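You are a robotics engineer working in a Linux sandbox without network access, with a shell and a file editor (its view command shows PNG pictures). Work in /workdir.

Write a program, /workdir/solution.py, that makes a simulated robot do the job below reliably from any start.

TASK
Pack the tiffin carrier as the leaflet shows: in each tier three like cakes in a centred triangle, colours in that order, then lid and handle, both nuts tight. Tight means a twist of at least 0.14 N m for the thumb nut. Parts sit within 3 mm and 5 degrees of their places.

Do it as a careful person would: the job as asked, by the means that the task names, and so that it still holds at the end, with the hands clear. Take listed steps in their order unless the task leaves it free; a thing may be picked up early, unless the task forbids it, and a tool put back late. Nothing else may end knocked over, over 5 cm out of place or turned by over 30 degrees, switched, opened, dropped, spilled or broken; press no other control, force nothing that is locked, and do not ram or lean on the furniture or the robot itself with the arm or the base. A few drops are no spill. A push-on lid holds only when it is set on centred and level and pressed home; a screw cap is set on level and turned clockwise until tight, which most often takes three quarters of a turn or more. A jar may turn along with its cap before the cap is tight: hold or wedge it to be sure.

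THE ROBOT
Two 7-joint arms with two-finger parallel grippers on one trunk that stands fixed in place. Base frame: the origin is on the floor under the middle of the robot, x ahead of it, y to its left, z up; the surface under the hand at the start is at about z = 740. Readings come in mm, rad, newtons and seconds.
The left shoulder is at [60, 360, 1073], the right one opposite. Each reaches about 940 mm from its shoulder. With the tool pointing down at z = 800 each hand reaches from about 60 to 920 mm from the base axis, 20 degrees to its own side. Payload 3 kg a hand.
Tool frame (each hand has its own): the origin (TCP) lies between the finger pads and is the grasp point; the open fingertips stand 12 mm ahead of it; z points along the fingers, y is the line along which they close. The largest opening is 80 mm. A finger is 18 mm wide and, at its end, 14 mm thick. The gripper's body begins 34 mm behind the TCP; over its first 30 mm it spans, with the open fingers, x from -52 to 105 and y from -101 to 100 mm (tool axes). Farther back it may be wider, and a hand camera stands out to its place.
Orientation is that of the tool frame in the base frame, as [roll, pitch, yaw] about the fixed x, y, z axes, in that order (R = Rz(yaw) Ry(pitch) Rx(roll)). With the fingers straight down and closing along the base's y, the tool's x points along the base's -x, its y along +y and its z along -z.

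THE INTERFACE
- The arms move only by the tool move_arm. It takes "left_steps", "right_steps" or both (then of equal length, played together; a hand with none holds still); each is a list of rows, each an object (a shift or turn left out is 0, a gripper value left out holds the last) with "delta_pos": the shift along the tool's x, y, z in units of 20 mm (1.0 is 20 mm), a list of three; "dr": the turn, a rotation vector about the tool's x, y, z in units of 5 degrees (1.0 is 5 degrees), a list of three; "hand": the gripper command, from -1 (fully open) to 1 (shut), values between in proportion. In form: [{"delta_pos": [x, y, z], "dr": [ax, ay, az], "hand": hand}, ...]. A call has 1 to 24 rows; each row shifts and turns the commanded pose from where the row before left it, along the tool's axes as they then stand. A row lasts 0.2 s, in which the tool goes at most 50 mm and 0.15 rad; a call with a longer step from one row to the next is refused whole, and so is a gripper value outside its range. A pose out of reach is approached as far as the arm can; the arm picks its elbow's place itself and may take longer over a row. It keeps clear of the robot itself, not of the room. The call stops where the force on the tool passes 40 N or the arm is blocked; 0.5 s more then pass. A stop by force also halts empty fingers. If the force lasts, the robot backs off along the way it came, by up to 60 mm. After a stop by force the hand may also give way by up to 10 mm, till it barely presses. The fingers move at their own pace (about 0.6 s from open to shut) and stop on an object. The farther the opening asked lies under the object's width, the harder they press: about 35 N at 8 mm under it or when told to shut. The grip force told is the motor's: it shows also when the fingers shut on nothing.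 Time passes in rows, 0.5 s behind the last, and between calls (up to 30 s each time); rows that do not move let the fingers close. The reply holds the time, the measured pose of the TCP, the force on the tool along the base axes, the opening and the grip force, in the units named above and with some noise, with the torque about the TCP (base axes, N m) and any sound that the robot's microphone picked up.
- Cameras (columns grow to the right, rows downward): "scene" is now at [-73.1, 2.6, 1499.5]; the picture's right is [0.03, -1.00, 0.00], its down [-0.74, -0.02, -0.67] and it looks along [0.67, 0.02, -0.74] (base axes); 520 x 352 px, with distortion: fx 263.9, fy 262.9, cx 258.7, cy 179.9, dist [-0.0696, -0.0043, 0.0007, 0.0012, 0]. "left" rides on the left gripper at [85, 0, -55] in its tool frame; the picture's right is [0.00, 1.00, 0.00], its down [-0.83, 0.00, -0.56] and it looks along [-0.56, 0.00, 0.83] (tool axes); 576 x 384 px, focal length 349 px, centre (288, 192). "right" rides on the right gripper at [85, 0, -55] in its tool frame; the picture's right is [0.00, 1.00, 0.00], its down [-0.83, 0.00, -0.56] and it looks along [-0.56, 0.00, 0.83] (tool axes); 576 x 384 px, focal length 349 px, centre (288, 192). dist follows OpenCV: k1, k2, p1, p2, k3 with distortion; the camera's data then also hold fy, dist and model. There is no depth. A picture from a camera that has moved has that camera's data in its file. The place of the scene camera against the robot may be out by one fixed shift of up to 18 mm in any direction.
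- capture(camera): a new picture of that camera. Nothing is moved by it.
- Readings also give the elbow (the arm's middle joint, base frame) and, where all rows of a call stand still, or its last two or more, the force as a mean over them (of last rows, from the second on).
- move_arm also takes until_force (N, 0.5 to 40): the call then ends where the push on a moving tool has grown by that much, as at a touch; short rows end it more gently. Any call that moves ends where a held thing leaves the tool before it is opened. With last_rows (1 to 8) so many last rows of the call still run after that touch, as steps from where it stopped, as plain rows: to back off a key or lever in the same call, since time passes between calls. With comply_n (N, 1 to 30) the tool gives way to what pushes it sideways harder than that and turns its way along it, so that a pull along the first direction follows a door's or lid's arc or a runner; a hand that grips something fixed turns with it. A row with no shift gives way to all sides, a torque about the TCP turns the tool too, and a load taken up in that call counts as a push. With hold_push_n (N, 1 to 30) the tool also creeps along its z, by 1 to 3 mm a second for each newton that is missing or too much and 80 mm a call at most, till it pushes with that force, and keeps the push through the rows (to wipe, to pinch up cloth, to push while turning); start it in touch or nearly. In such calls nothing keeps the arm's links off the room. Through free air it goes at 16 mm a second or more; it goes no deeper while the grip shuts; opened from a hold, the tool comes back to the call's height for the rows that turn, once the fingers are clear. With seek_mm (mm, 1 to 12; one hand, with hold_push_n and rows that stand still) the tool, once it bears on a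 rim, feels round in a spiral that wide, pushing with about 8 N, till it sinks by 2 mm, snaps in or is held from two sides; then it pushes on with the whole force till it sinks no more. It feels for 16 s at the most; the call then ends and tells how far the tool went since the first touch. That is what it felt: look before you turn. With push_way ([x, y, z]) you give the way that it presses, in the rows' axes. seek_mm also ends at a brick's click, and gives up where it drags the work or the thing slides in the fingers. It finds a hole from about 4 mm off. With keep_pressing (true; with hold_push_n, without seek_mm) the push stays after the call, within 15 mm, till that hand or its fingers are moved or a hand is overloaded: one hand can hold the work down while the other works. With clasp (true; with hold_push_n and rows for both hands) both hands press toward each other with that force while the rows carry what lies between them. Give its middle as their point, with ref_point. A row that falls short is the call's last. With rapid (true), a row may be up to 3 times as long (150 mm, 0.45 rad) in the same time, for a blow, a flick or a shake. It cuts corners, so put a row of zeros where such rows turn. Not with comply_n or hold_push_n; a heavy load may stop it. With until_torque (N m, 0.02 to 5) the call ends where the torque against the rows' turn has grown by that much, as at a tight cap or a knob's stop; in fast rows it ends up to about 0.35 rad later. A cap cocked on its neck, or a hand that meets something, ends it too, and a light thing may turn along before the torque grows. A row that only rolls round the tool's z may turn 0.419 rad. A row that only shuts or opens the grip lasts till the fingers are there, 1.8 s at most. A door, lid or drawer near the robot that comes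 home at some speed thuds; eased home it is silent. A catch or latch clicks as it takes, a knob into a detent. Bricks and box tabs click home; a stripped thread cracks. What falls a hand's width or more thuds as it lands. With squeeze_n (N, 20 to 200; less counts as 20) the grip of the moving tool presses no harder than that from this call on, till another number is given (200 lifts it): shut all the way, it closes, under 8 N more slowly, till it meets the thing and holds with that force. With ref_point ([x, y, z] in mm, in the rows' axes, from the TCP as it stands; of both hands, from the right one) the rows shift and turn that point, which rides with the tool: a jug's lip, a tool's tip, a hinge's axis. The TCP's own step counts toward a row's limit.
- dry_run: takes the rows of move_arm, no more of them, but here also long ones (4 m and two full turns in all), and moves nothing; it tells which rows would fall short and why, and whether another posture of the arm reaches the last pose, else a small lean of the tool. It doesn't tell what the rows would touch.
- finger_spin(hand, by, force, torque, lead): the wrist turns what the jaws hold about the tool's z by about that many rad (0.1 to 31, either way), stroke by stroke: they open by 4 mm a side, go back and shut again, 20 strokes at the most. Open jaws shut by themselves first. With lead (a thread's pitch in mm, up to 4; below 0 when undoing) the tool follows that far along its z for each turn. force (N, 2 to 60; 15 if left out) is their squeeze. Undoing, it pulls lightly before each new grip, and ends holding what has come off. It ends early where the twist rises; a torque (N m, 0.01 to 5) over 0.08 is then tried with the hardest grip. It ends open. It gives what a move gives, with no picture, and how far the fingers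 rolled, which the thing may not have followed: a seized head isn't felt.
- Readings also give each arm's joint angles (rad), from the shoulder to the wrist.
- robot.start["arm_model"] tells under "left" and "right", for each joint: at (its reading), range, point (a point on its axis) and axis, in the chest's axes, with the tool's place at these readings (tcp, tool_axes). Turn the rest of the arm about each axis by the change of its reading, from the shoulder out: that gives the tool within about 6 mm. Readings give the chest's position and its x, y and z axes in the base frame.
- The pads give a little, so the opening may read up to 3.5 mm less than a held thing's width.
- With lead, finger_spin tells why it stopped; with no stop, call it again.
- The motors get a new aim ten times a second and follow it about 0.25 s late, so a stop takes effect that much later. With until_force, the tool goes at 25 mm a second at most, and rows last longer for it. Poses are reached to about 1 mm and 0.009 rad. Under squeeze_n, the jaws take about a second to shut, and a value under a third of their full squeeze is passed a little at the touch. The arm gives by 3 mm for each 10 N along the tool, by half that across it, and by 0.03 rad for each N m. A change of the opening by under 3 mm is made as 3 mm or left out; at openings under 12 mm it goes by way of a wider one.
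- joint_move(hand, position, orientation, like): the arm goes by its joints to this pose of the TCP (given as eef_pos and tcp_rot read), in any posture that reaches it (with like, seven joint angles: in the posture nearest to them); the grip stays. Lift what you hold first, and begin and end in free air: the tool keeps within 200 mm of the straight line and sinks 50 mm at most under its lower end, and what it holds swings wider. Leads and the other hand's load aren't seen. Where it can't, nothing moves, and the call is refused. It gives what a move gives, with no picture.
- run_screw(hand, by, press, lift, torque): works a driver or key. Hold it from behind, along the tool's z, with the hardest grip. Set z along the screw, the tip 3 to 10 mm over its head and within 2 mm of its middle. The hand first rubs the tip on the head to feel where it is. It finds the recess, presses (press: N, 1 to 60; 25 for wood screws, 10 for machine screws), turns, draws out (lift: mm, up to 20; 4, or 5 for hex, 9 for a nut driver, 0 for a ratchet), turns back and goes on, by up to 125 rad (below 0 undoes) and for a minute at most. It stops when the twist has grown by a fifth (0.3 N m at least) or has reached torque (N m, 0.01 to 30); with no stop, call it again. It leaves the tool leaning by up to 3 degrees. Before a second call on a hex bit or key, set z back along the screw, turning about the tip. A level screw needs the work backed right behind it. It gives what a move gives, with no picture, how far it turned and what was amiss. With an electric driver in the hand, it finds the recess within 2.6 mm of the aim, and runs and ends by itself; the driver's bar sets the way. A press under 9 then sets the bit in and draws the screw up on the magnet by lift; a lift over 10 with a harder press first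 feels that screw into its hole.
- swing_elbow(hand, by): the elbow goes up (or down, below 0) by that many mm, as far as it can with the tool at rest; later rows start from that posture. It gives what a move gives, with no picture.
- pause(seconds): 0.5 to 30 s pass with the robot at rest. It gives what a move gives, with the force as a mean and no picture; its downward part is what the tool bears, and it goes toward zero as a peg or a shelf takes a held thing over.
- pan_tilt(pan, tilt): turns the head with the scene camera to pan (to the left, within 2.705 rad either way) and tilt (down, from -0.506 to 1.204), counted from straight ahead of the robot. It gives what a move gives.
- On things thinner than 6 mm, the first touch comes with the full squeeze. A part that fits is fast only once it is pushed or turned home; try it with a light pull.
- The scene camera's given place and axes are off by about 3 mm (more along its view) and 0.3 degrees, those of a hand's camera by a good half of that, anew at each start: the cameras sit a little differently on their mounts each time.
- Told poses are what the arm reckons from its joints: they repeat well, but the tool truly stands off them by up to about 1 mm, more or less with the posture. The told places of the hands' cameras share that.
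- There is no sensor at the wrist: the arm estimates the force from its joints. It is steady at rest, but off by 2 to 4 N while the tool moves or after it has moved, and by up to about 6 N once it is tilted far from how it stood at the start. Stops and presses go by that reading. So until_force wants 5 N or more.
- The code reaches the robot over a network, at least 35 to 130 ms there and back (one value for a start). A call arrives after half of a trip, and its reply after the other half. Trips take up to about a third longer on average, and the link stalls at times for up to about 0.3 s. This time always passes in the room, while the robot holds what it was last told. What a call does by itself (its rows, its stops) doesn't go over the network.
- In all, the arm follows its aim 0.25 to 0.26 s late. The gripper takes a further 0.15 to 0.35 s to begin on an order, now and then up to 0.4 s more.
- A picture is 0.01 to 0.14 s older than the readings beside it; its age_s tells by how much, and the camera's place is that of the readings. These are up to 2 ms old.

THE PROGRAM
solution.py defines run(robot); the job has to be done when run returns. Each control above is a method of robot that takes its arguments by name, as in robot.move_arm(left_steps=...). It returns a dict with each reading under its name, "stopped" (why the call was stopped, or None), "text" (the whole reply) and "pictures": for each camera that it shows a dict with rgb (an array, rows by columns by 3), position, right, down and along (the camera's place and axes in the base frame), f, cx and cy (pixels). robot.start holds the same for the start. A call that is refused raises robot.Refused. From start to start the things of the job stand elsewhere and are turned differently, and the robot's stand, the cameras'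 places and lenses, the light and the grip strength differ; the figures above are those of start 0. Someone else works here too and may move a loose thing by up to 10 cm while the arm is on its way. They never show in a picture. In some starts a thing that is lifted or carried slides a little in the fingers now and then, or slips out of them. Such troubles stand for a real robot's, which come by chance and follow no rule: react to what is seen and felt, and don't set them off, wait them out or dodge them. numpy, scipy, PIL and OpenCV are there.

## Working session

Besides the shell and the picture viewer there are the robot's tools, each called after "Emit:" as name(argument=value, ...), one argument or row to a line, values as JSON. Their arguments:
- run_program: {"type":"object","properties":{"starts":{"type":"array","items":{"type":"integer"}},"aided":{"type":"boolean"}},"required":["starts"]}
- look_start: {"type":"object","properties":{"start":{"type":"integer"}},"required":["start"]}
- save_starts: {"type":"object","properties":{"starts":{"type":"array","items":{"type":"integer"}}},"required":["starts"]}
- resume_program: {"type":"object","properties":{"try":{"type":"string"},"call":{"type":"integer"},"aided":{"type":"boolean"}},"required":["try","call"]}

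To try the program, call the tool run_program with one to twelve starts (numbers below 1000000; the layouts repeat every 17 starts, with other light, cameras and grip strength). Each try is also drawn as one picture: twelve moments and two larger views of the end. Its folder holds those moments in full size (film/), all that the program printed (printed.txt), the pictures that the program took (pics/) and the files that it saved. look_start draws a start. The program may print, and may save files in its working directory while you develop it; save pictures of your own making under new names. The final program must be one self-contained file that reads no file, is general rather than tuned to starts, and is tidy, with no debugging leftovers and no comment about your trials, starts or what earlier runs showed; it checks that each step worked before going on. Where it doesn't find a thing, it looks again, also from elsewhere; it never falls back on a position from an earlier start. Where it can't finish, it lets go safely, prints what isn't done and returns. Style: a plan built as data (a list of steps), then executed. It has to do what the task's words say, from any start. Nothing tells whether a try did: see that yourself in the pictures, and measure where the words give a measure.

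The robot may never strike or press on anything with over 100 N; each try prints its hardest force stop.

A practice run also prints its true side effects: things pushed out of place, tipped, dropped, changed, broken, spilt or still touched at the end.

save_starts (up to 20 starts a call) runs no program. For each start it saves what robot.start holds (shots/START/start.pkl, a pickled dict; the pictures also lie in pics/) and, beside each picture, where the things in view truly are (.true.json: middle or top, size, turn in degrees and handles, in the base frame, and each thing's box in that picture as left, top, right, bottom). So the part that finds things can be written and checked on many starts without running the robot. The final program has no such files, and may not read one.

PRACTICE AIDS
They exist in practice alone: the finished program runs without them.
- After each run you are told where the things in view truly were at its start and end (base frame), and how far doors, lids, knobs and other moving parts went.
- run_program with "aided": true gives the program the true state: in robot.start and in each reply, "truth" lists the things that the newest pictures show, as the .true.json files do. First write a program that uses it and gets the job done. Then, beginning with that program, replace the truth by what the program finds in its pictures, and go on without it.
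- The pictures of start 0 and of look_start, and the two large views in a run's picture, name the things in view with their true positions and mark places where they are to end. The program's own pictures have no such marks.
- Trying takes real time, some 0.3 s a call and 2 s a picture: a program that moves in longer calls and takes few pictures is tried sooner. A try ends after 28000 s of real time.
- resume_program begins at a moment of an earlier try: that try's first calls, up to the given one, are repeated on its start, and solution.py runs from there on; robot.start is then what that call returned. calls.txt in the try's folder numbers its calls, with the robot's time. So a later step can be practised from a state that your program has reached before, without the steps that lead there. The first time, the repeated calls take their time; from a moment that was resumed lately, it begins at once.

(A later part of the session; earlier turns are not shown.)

Emit:
run_program(
  starts=[300,301,302,303,304,305,306,307,308,309,310,311],
)

```text
start 300: the program ran to its end; ended at 1948 s after 902 calls; force stops 0; side effects: none; picture: runs/087_start300/film.png
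truly, at the start (base frame, mm): tiffin frame middle [639.0, -57.0, 830.0], turned -91.0 degrees; tiffin tier middle [768.0, 210.0, 763.0], turned 90.0 degrees; ang ku cake middle [445.0, -286.0, 755.0], turned -8.0 degrees; ang ku cake middle [430.0, -2.0, 751.0], turned -1.0 degrees; ang ku cake middle [728.0, -198.0, 751.0], turned 82.0 degrees; tiffin tier middle [723.0, -439.0, 763.0], turned 3.0 degrees; pandan cup cake middle [809.0, -195.0, 751.0], turned 70.0 degrees; pandan cup cake middle [533.0, -182.0, 757.0], turned 5.0 degrees; pandan cup cake middle [420.0, -422.0, 751.0], turned 118.0 degrees; tiffin tier middle [553.0, 379.0, 763.0], turned 48.0 degrees; apam cake middle [467.0, -101.0, 753.0], turned -95.0 degrees; apam cake middle [605.0, -327.0, 756.0], turned 150.0 degrees; apam cake middle [429.0, -203.0, 753.0], turned 108.0 degrees; tiffin lid middle [523.0, 175.0, 755.0], turned -94.0 degrees; tiffin handle middle [531.0, -15.0, 762.0], turned -86.0 degrees; thumb nut middle [640.0, 125.0, 747.0], turned -40.0 degrees
truly, at the end (base frame, mm): tiffin frame middle [639.0, -39.0, 830.0], turned -93.0 degrees; tiffin tier middle [640.0, -39.0, 771.0], turned 87.0 degrees; tiffin tier middle [640.0, -38.0, 813.0], turned 87.0 degrees; tiffin tier middle [639.0, -38.0, 855.0], turned 87.0 degrees; tiffin lid middle [640.0, -38.0, 889.0], turned -107.0 degrees; tiffin handle middle [640.0, -38.0, 926.0], turned -93.0 degrees; thumb nut middle [635.0, -118.0, 917.0], turned -59.0 degrees; thumb nut middle [643.0, 40.0, 917.0], turned 89.0 degrees; kuih board middle [525.0, -335.0, 743.0], turned -90.0 degrees
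The carrier is packed.

start 301: the program ran to its end; ended at 1879 s after 848 calls; force stops 0; side effects: none; picture: runs/087_start301/film.png
truly, at the start (base frame, mm): tiffin frame middle [752.0, 35.0, 830.0], turned -162.0 degrees; tiffin tier middle [792.0, 254.0, 763.0], turned -85.0 degrees; ang ku cake middle [658.0, -476.0, 751.0], turned -21.0 degrees; ang ku cake middle [534.0, -199.0, 751.0], turned -67.0 degrees; ang ku cake middle [699.0, -309.0, 755.0], turned -39.0 degrees; tiffin tier middle [783.0, -165.0, 763.0], turned -84.0 degrees; pandan cup cake middle [822.0, -359.0, 751.0], turned -72.0 degrees; pandan cup cake middle [530.0, -294.0, 751.0], turned -82.0 degrees; pandan cup cake middle [736.0, -428.0, 751.0], turned -30.0 degrees; tiffin tier middle [750.0, 513.0, 763.0], turned -104.0 degrees; apam cake middle [494.0, -97.0, 753.0], turned 147.0 degrees; apam cake middle [596.0, -357.0, 759.0], turned -159.0 degrees; apam cake middle [675.0, -387.0, 759.0], turned 5.0 degrees; tiffin lid middle [610.0, 297.0, 755.0], turned -88.0 degrees; tiffin handle middle [591.0, 118.0, 762.0], turned -73.0 degrees; thumb nut middle [524.0, 404.0, 747.0], turned -82.0 degrees
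truly, at the end (base frame, mm): tiffin frame middle [650.0, 77.0, 830.0], turned -163.0 degrees; tiffin tier middle [650.0, 77.0, 771.0], turned 17.0 degrees; tiffin tier middle [649.0, 77.0, 813.0], turned -163.0 degrees; tiffin tier middle [650.0, 77.0, 855.0], turned -163.0 degrees; tiffin lid middle [650.0, 77.0, 889.0], turned -111.0 degrees; tiffin handle middle [651.0, 77.0, 926.0], turned -163.0 degrees; thumb nut middle [725.0, 99.0, 917.0], turned -19.0 degrees; thumb nut middle [574.0, 54.0, 917.0], turned -8.0 degrees
The carrier is packed.

start 302: the program ran to its end; ended at 1764 s after 791 calls; force stops 0; side effects: none; picture: runs/087_start302/film.png
truly, at the start (base frame, mm): tiffin frame middle [750.0, 130.0, 830.0], turned -179.0 degrees; tiffin tier middle [781.0, 323.0, 763.0], turned -86.0 degrees; ang ku cake middle [483.0, 74.0, 751.0], turned 177.0 degrees; ang ku cake middle [627.0, -106.0, 757.0], turned -165.0 degrees; ang ku cake middle [679.0, -290.0, 751.0], turned -52.0 degrees; tiffin tier middle [761.0, -131.0, 763.0], turned -98.0 degrees; pandan cup cake middle [679.0, 17.0, 751.0], turned -172.0 degrees; pandan cup cake middle [490.0, 148.0, 751.0], turned 47.0 degrees; pandan cup cake middle [846.0, -340.0, 751.0], turned 103.0 degrees; tiffin tier middle [612.0, 556.0, 763.0], turned -134.0 degrees; apam cake middle [554.0, -46.0, 759.0], turned -139.0 degrees; apam cake middle [450.0, -292.0, 753.0], turned 45.0 degrees; apam cake middle [523.0, -326.0, 759.0], turned -106.0 degrees; tiffin lid middle [586.0, 341.0, 755.0], turned 33.0 degrees; tiffin handle middle [586.0, 143.0, 762.0], turned -75.0 degrees; thumb nut middle [773.0, 552.0, 747.0], turned -30.0 degrees
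truly, at the end (base frame, mm): tiffin frame middle [606.0, 130.0, 830.0], turned -140.0 degrees; tiffin tier middle [606.0, 130.0, 771.0], turned 40.0 degrees; tiffin tier middle [607.0, 131.0, 813.0], turned -140.0 degrees; tiffin tier middle [607.0, 130.0, 855.0], turned 39.0 degrees; tiffin lid middle [607.0, 131.0, 889.0], turned 12.0 degrees; tiffin handle middle [607.0, 132.0, 926.0], turned -140.0 degrees; thumb nut middle [667.0, 180.0, 917.0], turned -135.0 degrees; thumb nut middle [546.0, 80.0, 917.0], turned -154.0 degrees
The carrier is packed.

start 303: the program ran to its end; ended at 1833 s after 817 calls; force stops 0; side effects: none; picture: runs/087_start303/film.png
truly, at the start (base frame, mm): tiffin frame middle [721.0, 43.0, 830.0], turned 89.0 degrees; tiffin tier middle [755.0, 272.0, 763.0], turned -81.0 degrees; ang ku cake middle [492.0, -349.0, 757.0], turned -92.0 degrees; ang ku cake middle [629.0, -413.0, 751.0], turned -25.0 degrees; ang ku cake middle [518.0, -10.0, 751.0], turned 36.0 degrees; tiffin tier middle [748.0, -128.0, 763.0], turned 180.0 degrees; pandan cup cake middle [702.0, -272.0, 751.0], turned -6.0 degrees; pandan cup cake middle [611.0, -273.0, 751.0], turned 146.0 degrees; pandan cup cake middle [431.0, -146.0, 751.0], turned 72.0 degrees; tiffin tier middle [536.0, 531.0, 763.0], turned 128.0 degrees; apam cake middle [428.0, 7.0, 753.0], turned -111.0 degrees; apam cake middle [517.0, -445.0, 753.0], turned -88.0 degrees; apam cake middle [810.0, -229.0, 753.0], turned 100.0 degrees; tiffin lid middle [518.0, 220.0, 755.0], turned 21.0 degrees; tiffin handle middle [522.0, 65.0, 762.0], turned -3.0 degrees; thumb nut middle [685.0, 463.0, 747.0], turned 73.0 degrees
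truly, at the end (base frame, mm): tiffin frame middle [702.0, 5.0, 830.0], turned 87.0 degrees; tiffin tier middle [703.0, 4.0, 771.0], turned -93.0 degrees; tiffin tier middle [703.0, 5.0, 813.0], turned -93.0 degrees; tiffin tier middle [703.0, 5.0, 855.0], turned 87.0 degrees; tiffin lid middle [703.0, 6.0, 889.0], turned 8.0 degrees; tiffin handle middle [703.0, 6.0, 926.0], turned 87.0 degrees; thumb nut middle [706.0, 84.0, 917.0], turned 20.0 degrees; thumb nut middle [698.0, -74.0, 917.0], turned 106.0 degrees
The carrier is packed.

start 304: the program ran to its end; ended at 2164 s after 1048 calls; force stops 0; side effects: none; picture: runs/087_start304/film.png
truly, at the start (base frame, mm): tiffin frame middle [740.0, 0.0, 830.0], turned -90.0 degrees; tiffin tier middle [823.0, 195.0, 763.0], turned 165.0 degrees; ang ku cake middle [860.0, -105.0, 751.0], turned 153.0 degrees; ang ku cake middle [544.0, -36.0, 751.0], turned -144.0 degrees; ang ku cake middle [529.0, -129.0, 751.0], turned -88.0 degrees; tiffin tier middle [838.0, -274.0, 763.0], turned -98.0 degrees; pandan cup cake middle [772.0, -140.0, 751.0], turned 100.0 degrees; pandan cup cake middle [590.0, -449.0, 756.0], turned -21.0 degrees; pandan cup cake middle [708.0, -458.0, 754.0], turned -119.0 degrees; tiffin tier middle [713.0, 437.0, 763.0], turned -42.0 degrees; apam cake middle [661.0, -163.0, 759.0], turned -55.0 degrees; apam cake middle [518.0, -194.0, 753.0], turned 67.0 degrees; apam cake middle [657.0, -282.0, 759.0], turned 88.0 degrees; tiffin lid middle [604.0, 230.0, 755.0], turned -91.0 degrees; tiffin handle middle [624.0, 51.0, 762.0], turned -77.0 degrees; thumb nut middle [874.0, 340.0, 747.0], turned -157.0 degrees
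truly, at the end (base frame, mm): tiffin frame middle [680.0, 39.0, 830.0], turned -91.0 degrees; tiffin tier middle [679.0, 38.0, 771.0], turned 88.0 degrees; tiffin tier middle [681.0, 39.0, 813.0], turned -92.0 degrees; tiffin tier middle [680.0, 38.0, 855.0], turned -91.0 degrees; tiffin lid middle [680.0, 38.0, 889.0], turned -103.0 degrees; tiffin handle middle [681.0, 39.0, 926.0], turned -91.0 degrees; thumb nut middle [678.0, -40.0, 917.0], turned 158.0 degrees; thumb nut middle [682.0, 118.0, 917.0], turned 111.0 degrees
The carrier is packed.

start 305: the program ran to its end; ended at 1888 s after 837 calls; force stops 0; side effects: none; picture: runs/087_start305/film.png
truly, at the start (base frame, mm): tiffin frame middle [602.0, 39.0, 830.0], turned -86.0 degrees; tiffin tier middle [655.0, 278.0, 763.0], turned -113.0 degrees; ang ku cake middle [737.0, -30.0, 751.0], turned -54.0 degrees; ang ku cake middle [518.0, -226.0, 757.0], turned 19.0 degrees; ang ku cake middle [545.0, -499.0, 751.0], turned -48.0 degrees; tiffin tier middle [685.0, -176.0, 763.0], turned 104.0 degrees; pandan cup cake middle [537.0, -290.0, 757.0], turned 164.0 degrees; pandan cup cake middle [612.0, -407.0, 751.0], turned 73.0 degrees; pandan cup cake middle [474.0, -79.0, 757.0], turned 119.0 degrees; tiffin tier middle [435.0, 445.0, 763.0], turned 15.0 degrees; apam cake middle [398.0, -397.0, 757.0], turned 41.0 degrees; apam cake middle [376.0, -63.0, 753.0], turned -58.0 degrees; apam cake middle [656.0, -332.0, 753.0], turned 41.0 degrees; tiffin lid middle [474.0, 246.0, 755.0], turned -88.0 degrees; tiffin handle middle [445.0, 67.0, 762.0], turned 50.0 degrees; thumb nut middle [813.0, 286.0, 747.0], turned -99.0 degrees
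truly, at the end (base frame, mm): tiffin frame middle [578.0, 38.0, 830.0], turned -87.0 degrees; tiffin tier middle [577.0, 38.0, 771.0], turned -87.0 degrees; tiffin tier middle [577.0, 38.0, 813.0], turned 92.0 degrees; tiffin tier middle [578.0, 38.0, 855.0], turned -88.0 degrees; tiffin lid middle [577.0, 38.0, 889.0], turned -106.0 degrees; tiffin handle middle [577.0, 38.0, 926.0], turned 93.0 degrees; thumb nut middle [581.0, -41.0, 917.0], turned -164.0 degrees; thumb nut middle [574.0, 117.0, 917.0], turned 48.0 degrees
The carrier is packed.

start 306: the program ran to its end; ended at 1676 s after 765 calls; force stops 0; side effects: none; picture: runs/087_start306/film.png
truly, at the start (base frame, mm): tiffin frame middle [643.0, 101.0, 830.0], turned -92.0 degrees; tiffin tier middle [695.0, 310.0, 763.0], turned -78.0 degrees; ang ku cake middle [422.0, 40.0, 751.0], turned -162.0 degrees; ang ku cake middle [785.0, -260.0, 751.0], turned -114.0 degrees; ang ku cake middle [414.0, -215.0, 751.0], turned -58.0 degrees; tiffin tier middle [718.0, -113.0, 763.0], turned -94.0 degrees; pandan cup cake middle [573.0, -229.0, 757.0], turned -112.0 degrees; pandan cup cake middle [417.0, -132.0, 751.0], turned 4.0 degrees; pandan cup cake middle [685.0, -339.0, 751.0], turned 87.0 degrees; tiffin tier middle [828.0, 552.0, 763.0], turned -171.0 degrees; apam cake middle [416.0, 145.0, 753.0], turned 149.0 degrees; apam cake middle [717.0, -273.0, 753.0], turned 84.0 degrees; apam cake middle [537.0, -60.0, 759.0], turned -111.0 degrees; tiffin lid middle [493.0, 315.0, 755.0], turned -117.0 degrees; tiffin handle middle [503.0, 95.0, 762.0], turned -110.0 degrees; thumb nut middle [859.0, 350.0, 747.0], turned 42.0 degrees
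truly, at the end (base frame, mm): tiffin frame middle [643.0, 102.0, 830.0], turned -93.0 degrees; tiffin tier middle [642.0, 103.0, 771.0], turned -93.0 degrees; tiffin tier middle [643.0, 103.0, 813.0], turned -93.0 degrees; tiffin tier middle [643.0, 104.0, 855.0], turned 87.0 degrees; tiffin lid middle [642.0, 104.0, 889.0], turned -140.0 degrees; tiffin handle middle [643.0, 103.0, 926.0], turned -92.0 degrees; thumb nut middle [646.0, 181.0, 917.0], turned -16.0 degrees; thumb nut middle [639.0, 24.0, 917.0], turned 128.0 degrees
The carrier is packed.

start 307: the program ran to its end; ended at 1793 s after 826 calls; force stops 0; side effects: none; picture: runs/087_start307/film.png
truly, at the start (base frame, mm): tiffin frame middle [671.0, 48.0, 830.0], turned -77.0 degrees; tiffin tier middle [687.0, 249.0, 763.0], turned 178.0 degrees; ang ku cake middle [559.0, -221.0, 757.0], turned -50.0 degrees; ang ku cake middle [836.0, -362.0, 751.0], turned -113.0 degrees; ang ku cake middle [713.0, -333.0, 751.0], turned -42.0 degrees; tiffin tier middle [726.0, -187.0, 763.0], turned 30.0 degrees; pandan cup cake middle [485.0, -227.0, 757.0], turned -2.0 degrees; pandan cup cake middle [798.0, -46.0, 751.0], turned -70.0 degrees; pandan cup cake middle [467.0, -339.0, 757.0], turned 141.0 degrees; tiffin tier middle [739.0, 509.0, 763.0], turned -29.0 degrees; apam cake middle [463.0, 119.0, 753.0], turned 110.0 degrees; apam cake middle [512.0, -457.0, 753.0], turned 128.0 degrees; apam cake middle [719.0, -426.0, 753.0], turned -77.0 degrees; tiffin lid middle [502.0, 284.0, 755.0], turned -81.0 degrees; tiffin handle middle [528.0, 42.0, 762.0], turned -82.0 degrees; thumb nut middle [735.0, 348.0, 747.0], turned 106.0 degrees
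truly, at the end (base frame, mm): tiffin frame middle [633.0, 88.0, 830.0], turned -79.0 degrees; tiffin tier middle [632.0, 87.0, 771.0], turned 101.0 degrees; tiffin tier middle [633.0, 88.0, 813.0], turned 101.0 degrees; tiffin tier middle [633.0, 87.0, 855.0], turned -79.0 degrees; tiffin lid middle [633.0, 87.0, 889.0], turned -99.0 degrees; tiffin handle middle [633.0, 88.0, 926.0], turned -78.0 degrees; thumb nut middle [617.0, 165.0, 917.0], turned 75.0 degrees; thumb nut middle [648.0, 10.0, 917.0], turned 67.0 degrees
The carrier is packed.

start 308: the program ran to its end; ended at 1959 s after 868 calls; force stops 0; side effects: none; picture: runs/087_start308/film.png
truly, at the start (base frame, mm): tiffin frame middle [677.0, -11.0, 830.0], turned -90.0 degrees; tiffin tier middle [809.0, 202.0, 763.0], turned -93.0 degrees; ang ku cake middle [820.0, -49.0, 751.0], turned 128.0 degrees; ang ku cake middle [586.0, -247.0, 757.0], turned 162.0 degrees; ang ku cake middle [466.0, -213.0, 751.0], turned -148.0 degrees; tiffin tier middle [835.0, -278.0, 763.0], turned 91.0 degrees; pandan cup cake middle [715.0, -228.0, 751.0], turned 158.0 degrees; pandan cup cake middle [704.0, -155.0, 751.0], turned -8.0 degrees; pandan cup cake middle [479.0, -372.0, 751.0], turned 136.0 degrees; tiffin tier middle [574.0, 405.0, 763.0], turned -34.0 degrees; apam cake middle [494.0, -12.0, 753.0], turned 30.0 degrees; apam cake middle [832.0, -448.0, 753.0], turned 44.0 degrees; apam cake middle [574.0, -354.0, 759.0], turned -90.0 degrees; tiffin lid middle [579.0, 209.0, 755.0], turned -80.0 degrees; tiffin handle middle [579.0, -13.0, 762.0], turned -93.0 degrees; thumb nut middle [863.0, 337.0, 747.0], turned 151.0 degrees
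truly, at the end (base frame, mm): tiffin frame middle [619.0, 10.0, 830.0], turned -91.0 degrees; tiffin tier middle [620.0, 10.0, 771.0], turned -91.0 degrees; tiffin tier middle [618.0, 10.0, 813.0], turned 89.0 degrees; tiffin tier middle [620.0, 10.0, 855.0], turned -91.0 degrees; tiffin lid middle [620.0, 11.0, 889.0], turned -101.0 degrees; tiffin handle middle [619.0, 10.0, 926.0], turned -91.0 degrees; thumb nut middle [617.0, -69.0, 917.0], turned 88.0 degrees; thumb nut middle [620.0, 89.0, 917.0], turned -31.0 degrees
The carrier is packed.

start 309: the program ran to its end; ended at 2429 s after 1094 calls; force stops 1, the hardest at 40 N; side effects: none; picture: runs/087_start309/film.png
truly, at the start (base frame, mm): tiffin frame middle [761.0, 92.0, 830.0], turned -88.0 degrees; tiffin tier middle [811.0, 326.0, 763.0], turned 4.0 degrees; ang ku cake middle [525.0, -186.0, 751.0], turned -134.0 degrees; ang ku cake middle [540.0, -92.0, 754.0], turned 90.0 degrees; ang ku cake middle [609.0, -64.0, 757.0], turned 110.0 degrees; tiffin tier middle [850.0, -154.0, 763.0], turned -7.0 degrees; pandan cup cake middle [809.0, -271.0, 751.0], turned 151.0 degrees; pandan cup cake middle [872.0, 22.0, 751.0], turned -144.0 degrees; pandan cup cake middle [603.0, -175.0, 757.0], turned -107.0 degrees; tiffin tier middle [788.0, 557.0, 763.0], turned -101.0 degrees; apam cake middle [601.0, -343.0, 759.0], turned 25.0 degrees; apam cake middle [547.0, 71.0, 753.0], turned -128.0 degrees; apam cake middle [757.0, -377.0, 753.0], turned -94.0 degrees; tiffin lid middle [600.0, 304.0, 755.0], turned -79.0 degrees; tiffin handle middle [616.0, 95.0, 762.0], turned -88.0 degrees; thumb nut middle [898.0, 168.0, 747.0], turned 61.0 degrees
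truly, at the end (base frame, mm): tiffin frame middle [663.0, 72.0, 830.0], turned -45.0 degrees; tiffin tier middle [663.0, 71.0, 771.0], turned 135.0 degrees; tiffin tier middle [664.0, 72.0, 813.0], turned -45.0 degrees; tiffin tier middle [664.0, 71.0, 855.0], turned -45.0 degrees; tiffin lid middle [664.0, 72.0, 889.0], turned -75.0 degrees; tiffin handle middle [664.0, 71.0, 926.0], turned 136.0 degrees; thumb nut middle [607.0, 127.0, 917.0], turned -54.0 degrees; thumb nut middle [719.0, 16.0, 917.0], turned -95.0 degrees
stand the frame within reach: there is no way to fetch the thumb nut
The carrier is packed.

start 310: the program ran to its end; ended at 2144 s after 1003 calls; force stops 0; side effects: none; picture: runs/087_start310/film.png
truly, at the start (base frame, mm): tiffin frame middle [676.0, -7.0, 830.0], turned -89.0 degrees; tiffin tier middle [722.0, 197.0, 763.0], turned -84.0 degrees; ang ku cake middle [503.0, 63.0, 751.0], turned 6.0 degrees; ang ku cake middle [603.0, -373.0, 757.0], turned 85.0 degrees; ang ku cake middle [514.0, -457.0, 755.0], turned 28.0 degrees; tiffin tier middle [750.0, -215.0, 763.0], turned -98.0 degrees; pandan cup cake middle [854.0, -466.0, 751.0], turned -83.0 degrees; pandan cup cake middle [833.0, 15.0, 751.0], turned 0.0 degrees; pandan cup cake middle [469.0, -381.0, 751.0], turned -46.0 degrees; tiffin tier middle [597.0, 471.0, 763.0], turned 117.0 degrees; apam cake middle [891.0, -299.0, 753.0], turned 83.0 degrees; apam cake middle [556.0, -272.0, 759.0], turned -90.0 degrees; apam cake middle [646.0, -501.0, 753.0], turned 156.0 degrees; tiffin lid middle [548.0, 224.0, 755.0], turned 78.0 degrees; tiffin handle middle [569.0, 36.0, 762.0], turned -80.0 degrees; thumb nut middle [895.0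, 335.0, 747.0], turned 43.0 degrees
truly, at the end (base frame, mm): tiffin frame middle [557.0, -7.0, 830.0], turned -91.0 degrees; tiffin tier middle [557.0, -7.0, 771.0], turned -91.0 degrees; tiffin tier middle [556.0, -7.0, 813.0], turned -91.0 degrees; tiffin tier middle [557.0, -7.0, 855.0], turned 89.0 degrees; tiffin lid middle [557.0, -7.0, 889.0], turned 58.0 degrees; tiffin handle middle [556.0, -7.0, 926.0], turned -90.0 degrees; thumb nut middle [556.0, -86.0, 917.0], turned -38.0 degrees; thumb nut middle [558.0, 72.0, 917.0], turned 23.0 degrees
The carrier is packed.

start 311: the program ran to its end; ended at 2036 s after 910 calls; force stops 1, the hardest at 40 N; side effects: none; picture: runs/087_start311/film.png
truly, at the start (base frame, mm): tiffin frame middle [653.0, 120.0, 830.0], turned 180.0 degrees; tiffin tier middle [726.0, 321.0, 763.0], turned -86.0 degrees; ang ku cake middle [667.0, -325.0, 751.0], turned 134.0 degrees; ang ku cake middle [448.0, 138.0, 751.0], turned -92.0 degrees; ang ku cake middle [447.0, 30.0, 751.0], turned -4.0 degrees; tiffin tier middle [829.0, -245.0, 763.0], turned -66.0 degrees; pandan cup cake middle [530.0, -311.0, 757.0], turned 79.0 degrees; pandan cup cake middle [466.0, -322.0, 757.0], turned 115.0 degrees; pandan cup cake middle [554.0, -185.0, 757.0], turned 33.0 degrees; tiffin tier middle [606.0, 537.0, 763.0], turned -172.0 degrees; apam cake middle [648.0, -403.0, 753.0], turned 129.0 degrees; apam cake middle [410.0, -140.0, 753.0], turned -100.0 degrees; apam cake middle [571.0, -26.0, 759.0], turned -141.0 degrees; tiffin lid middle [534.0, 345.0, 755.0], turned -70.0 degrees; tiffin handle middle [517.0, 118.0, 762.0], turned -91.0 degrees; thumb nut middle [766.0, 497.0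, 747.0], turned -115.0 degrees
truly, at the end (base frame, mm): tiffin frame middle [643.0, 120.0, 830.0], turned -174.0 degrees; tiffin tier middle [642.0, 120.0, 771.0], turned -174.0 degrees; tiffin tier middle [644.0, 120.0, 813.0], turned -174.0 degrees; tiffin tier middle [644.0, 120.0, 855.0], turned -174.0 degrees; tiffin lid middle [644.0, 120.0, 889.0], turned -55.0 degrees; tiffin handle middle [644.0, 120.0, 926.0], turned 7.0 degrees; thumb nut middle [722.0, 128.0, 917.0], turned -87.0 degrees; thumb nut middle [564.0, 112.0, 917.0], turned -61.0 degrees
stand the frame within reach: the left arm stopped short: stopped in row 2 (left hand): the force on the tool passed its limit at 40 N (the readings are from after the stop); the commanded pose is now the measured one
The carrier is packed.
```

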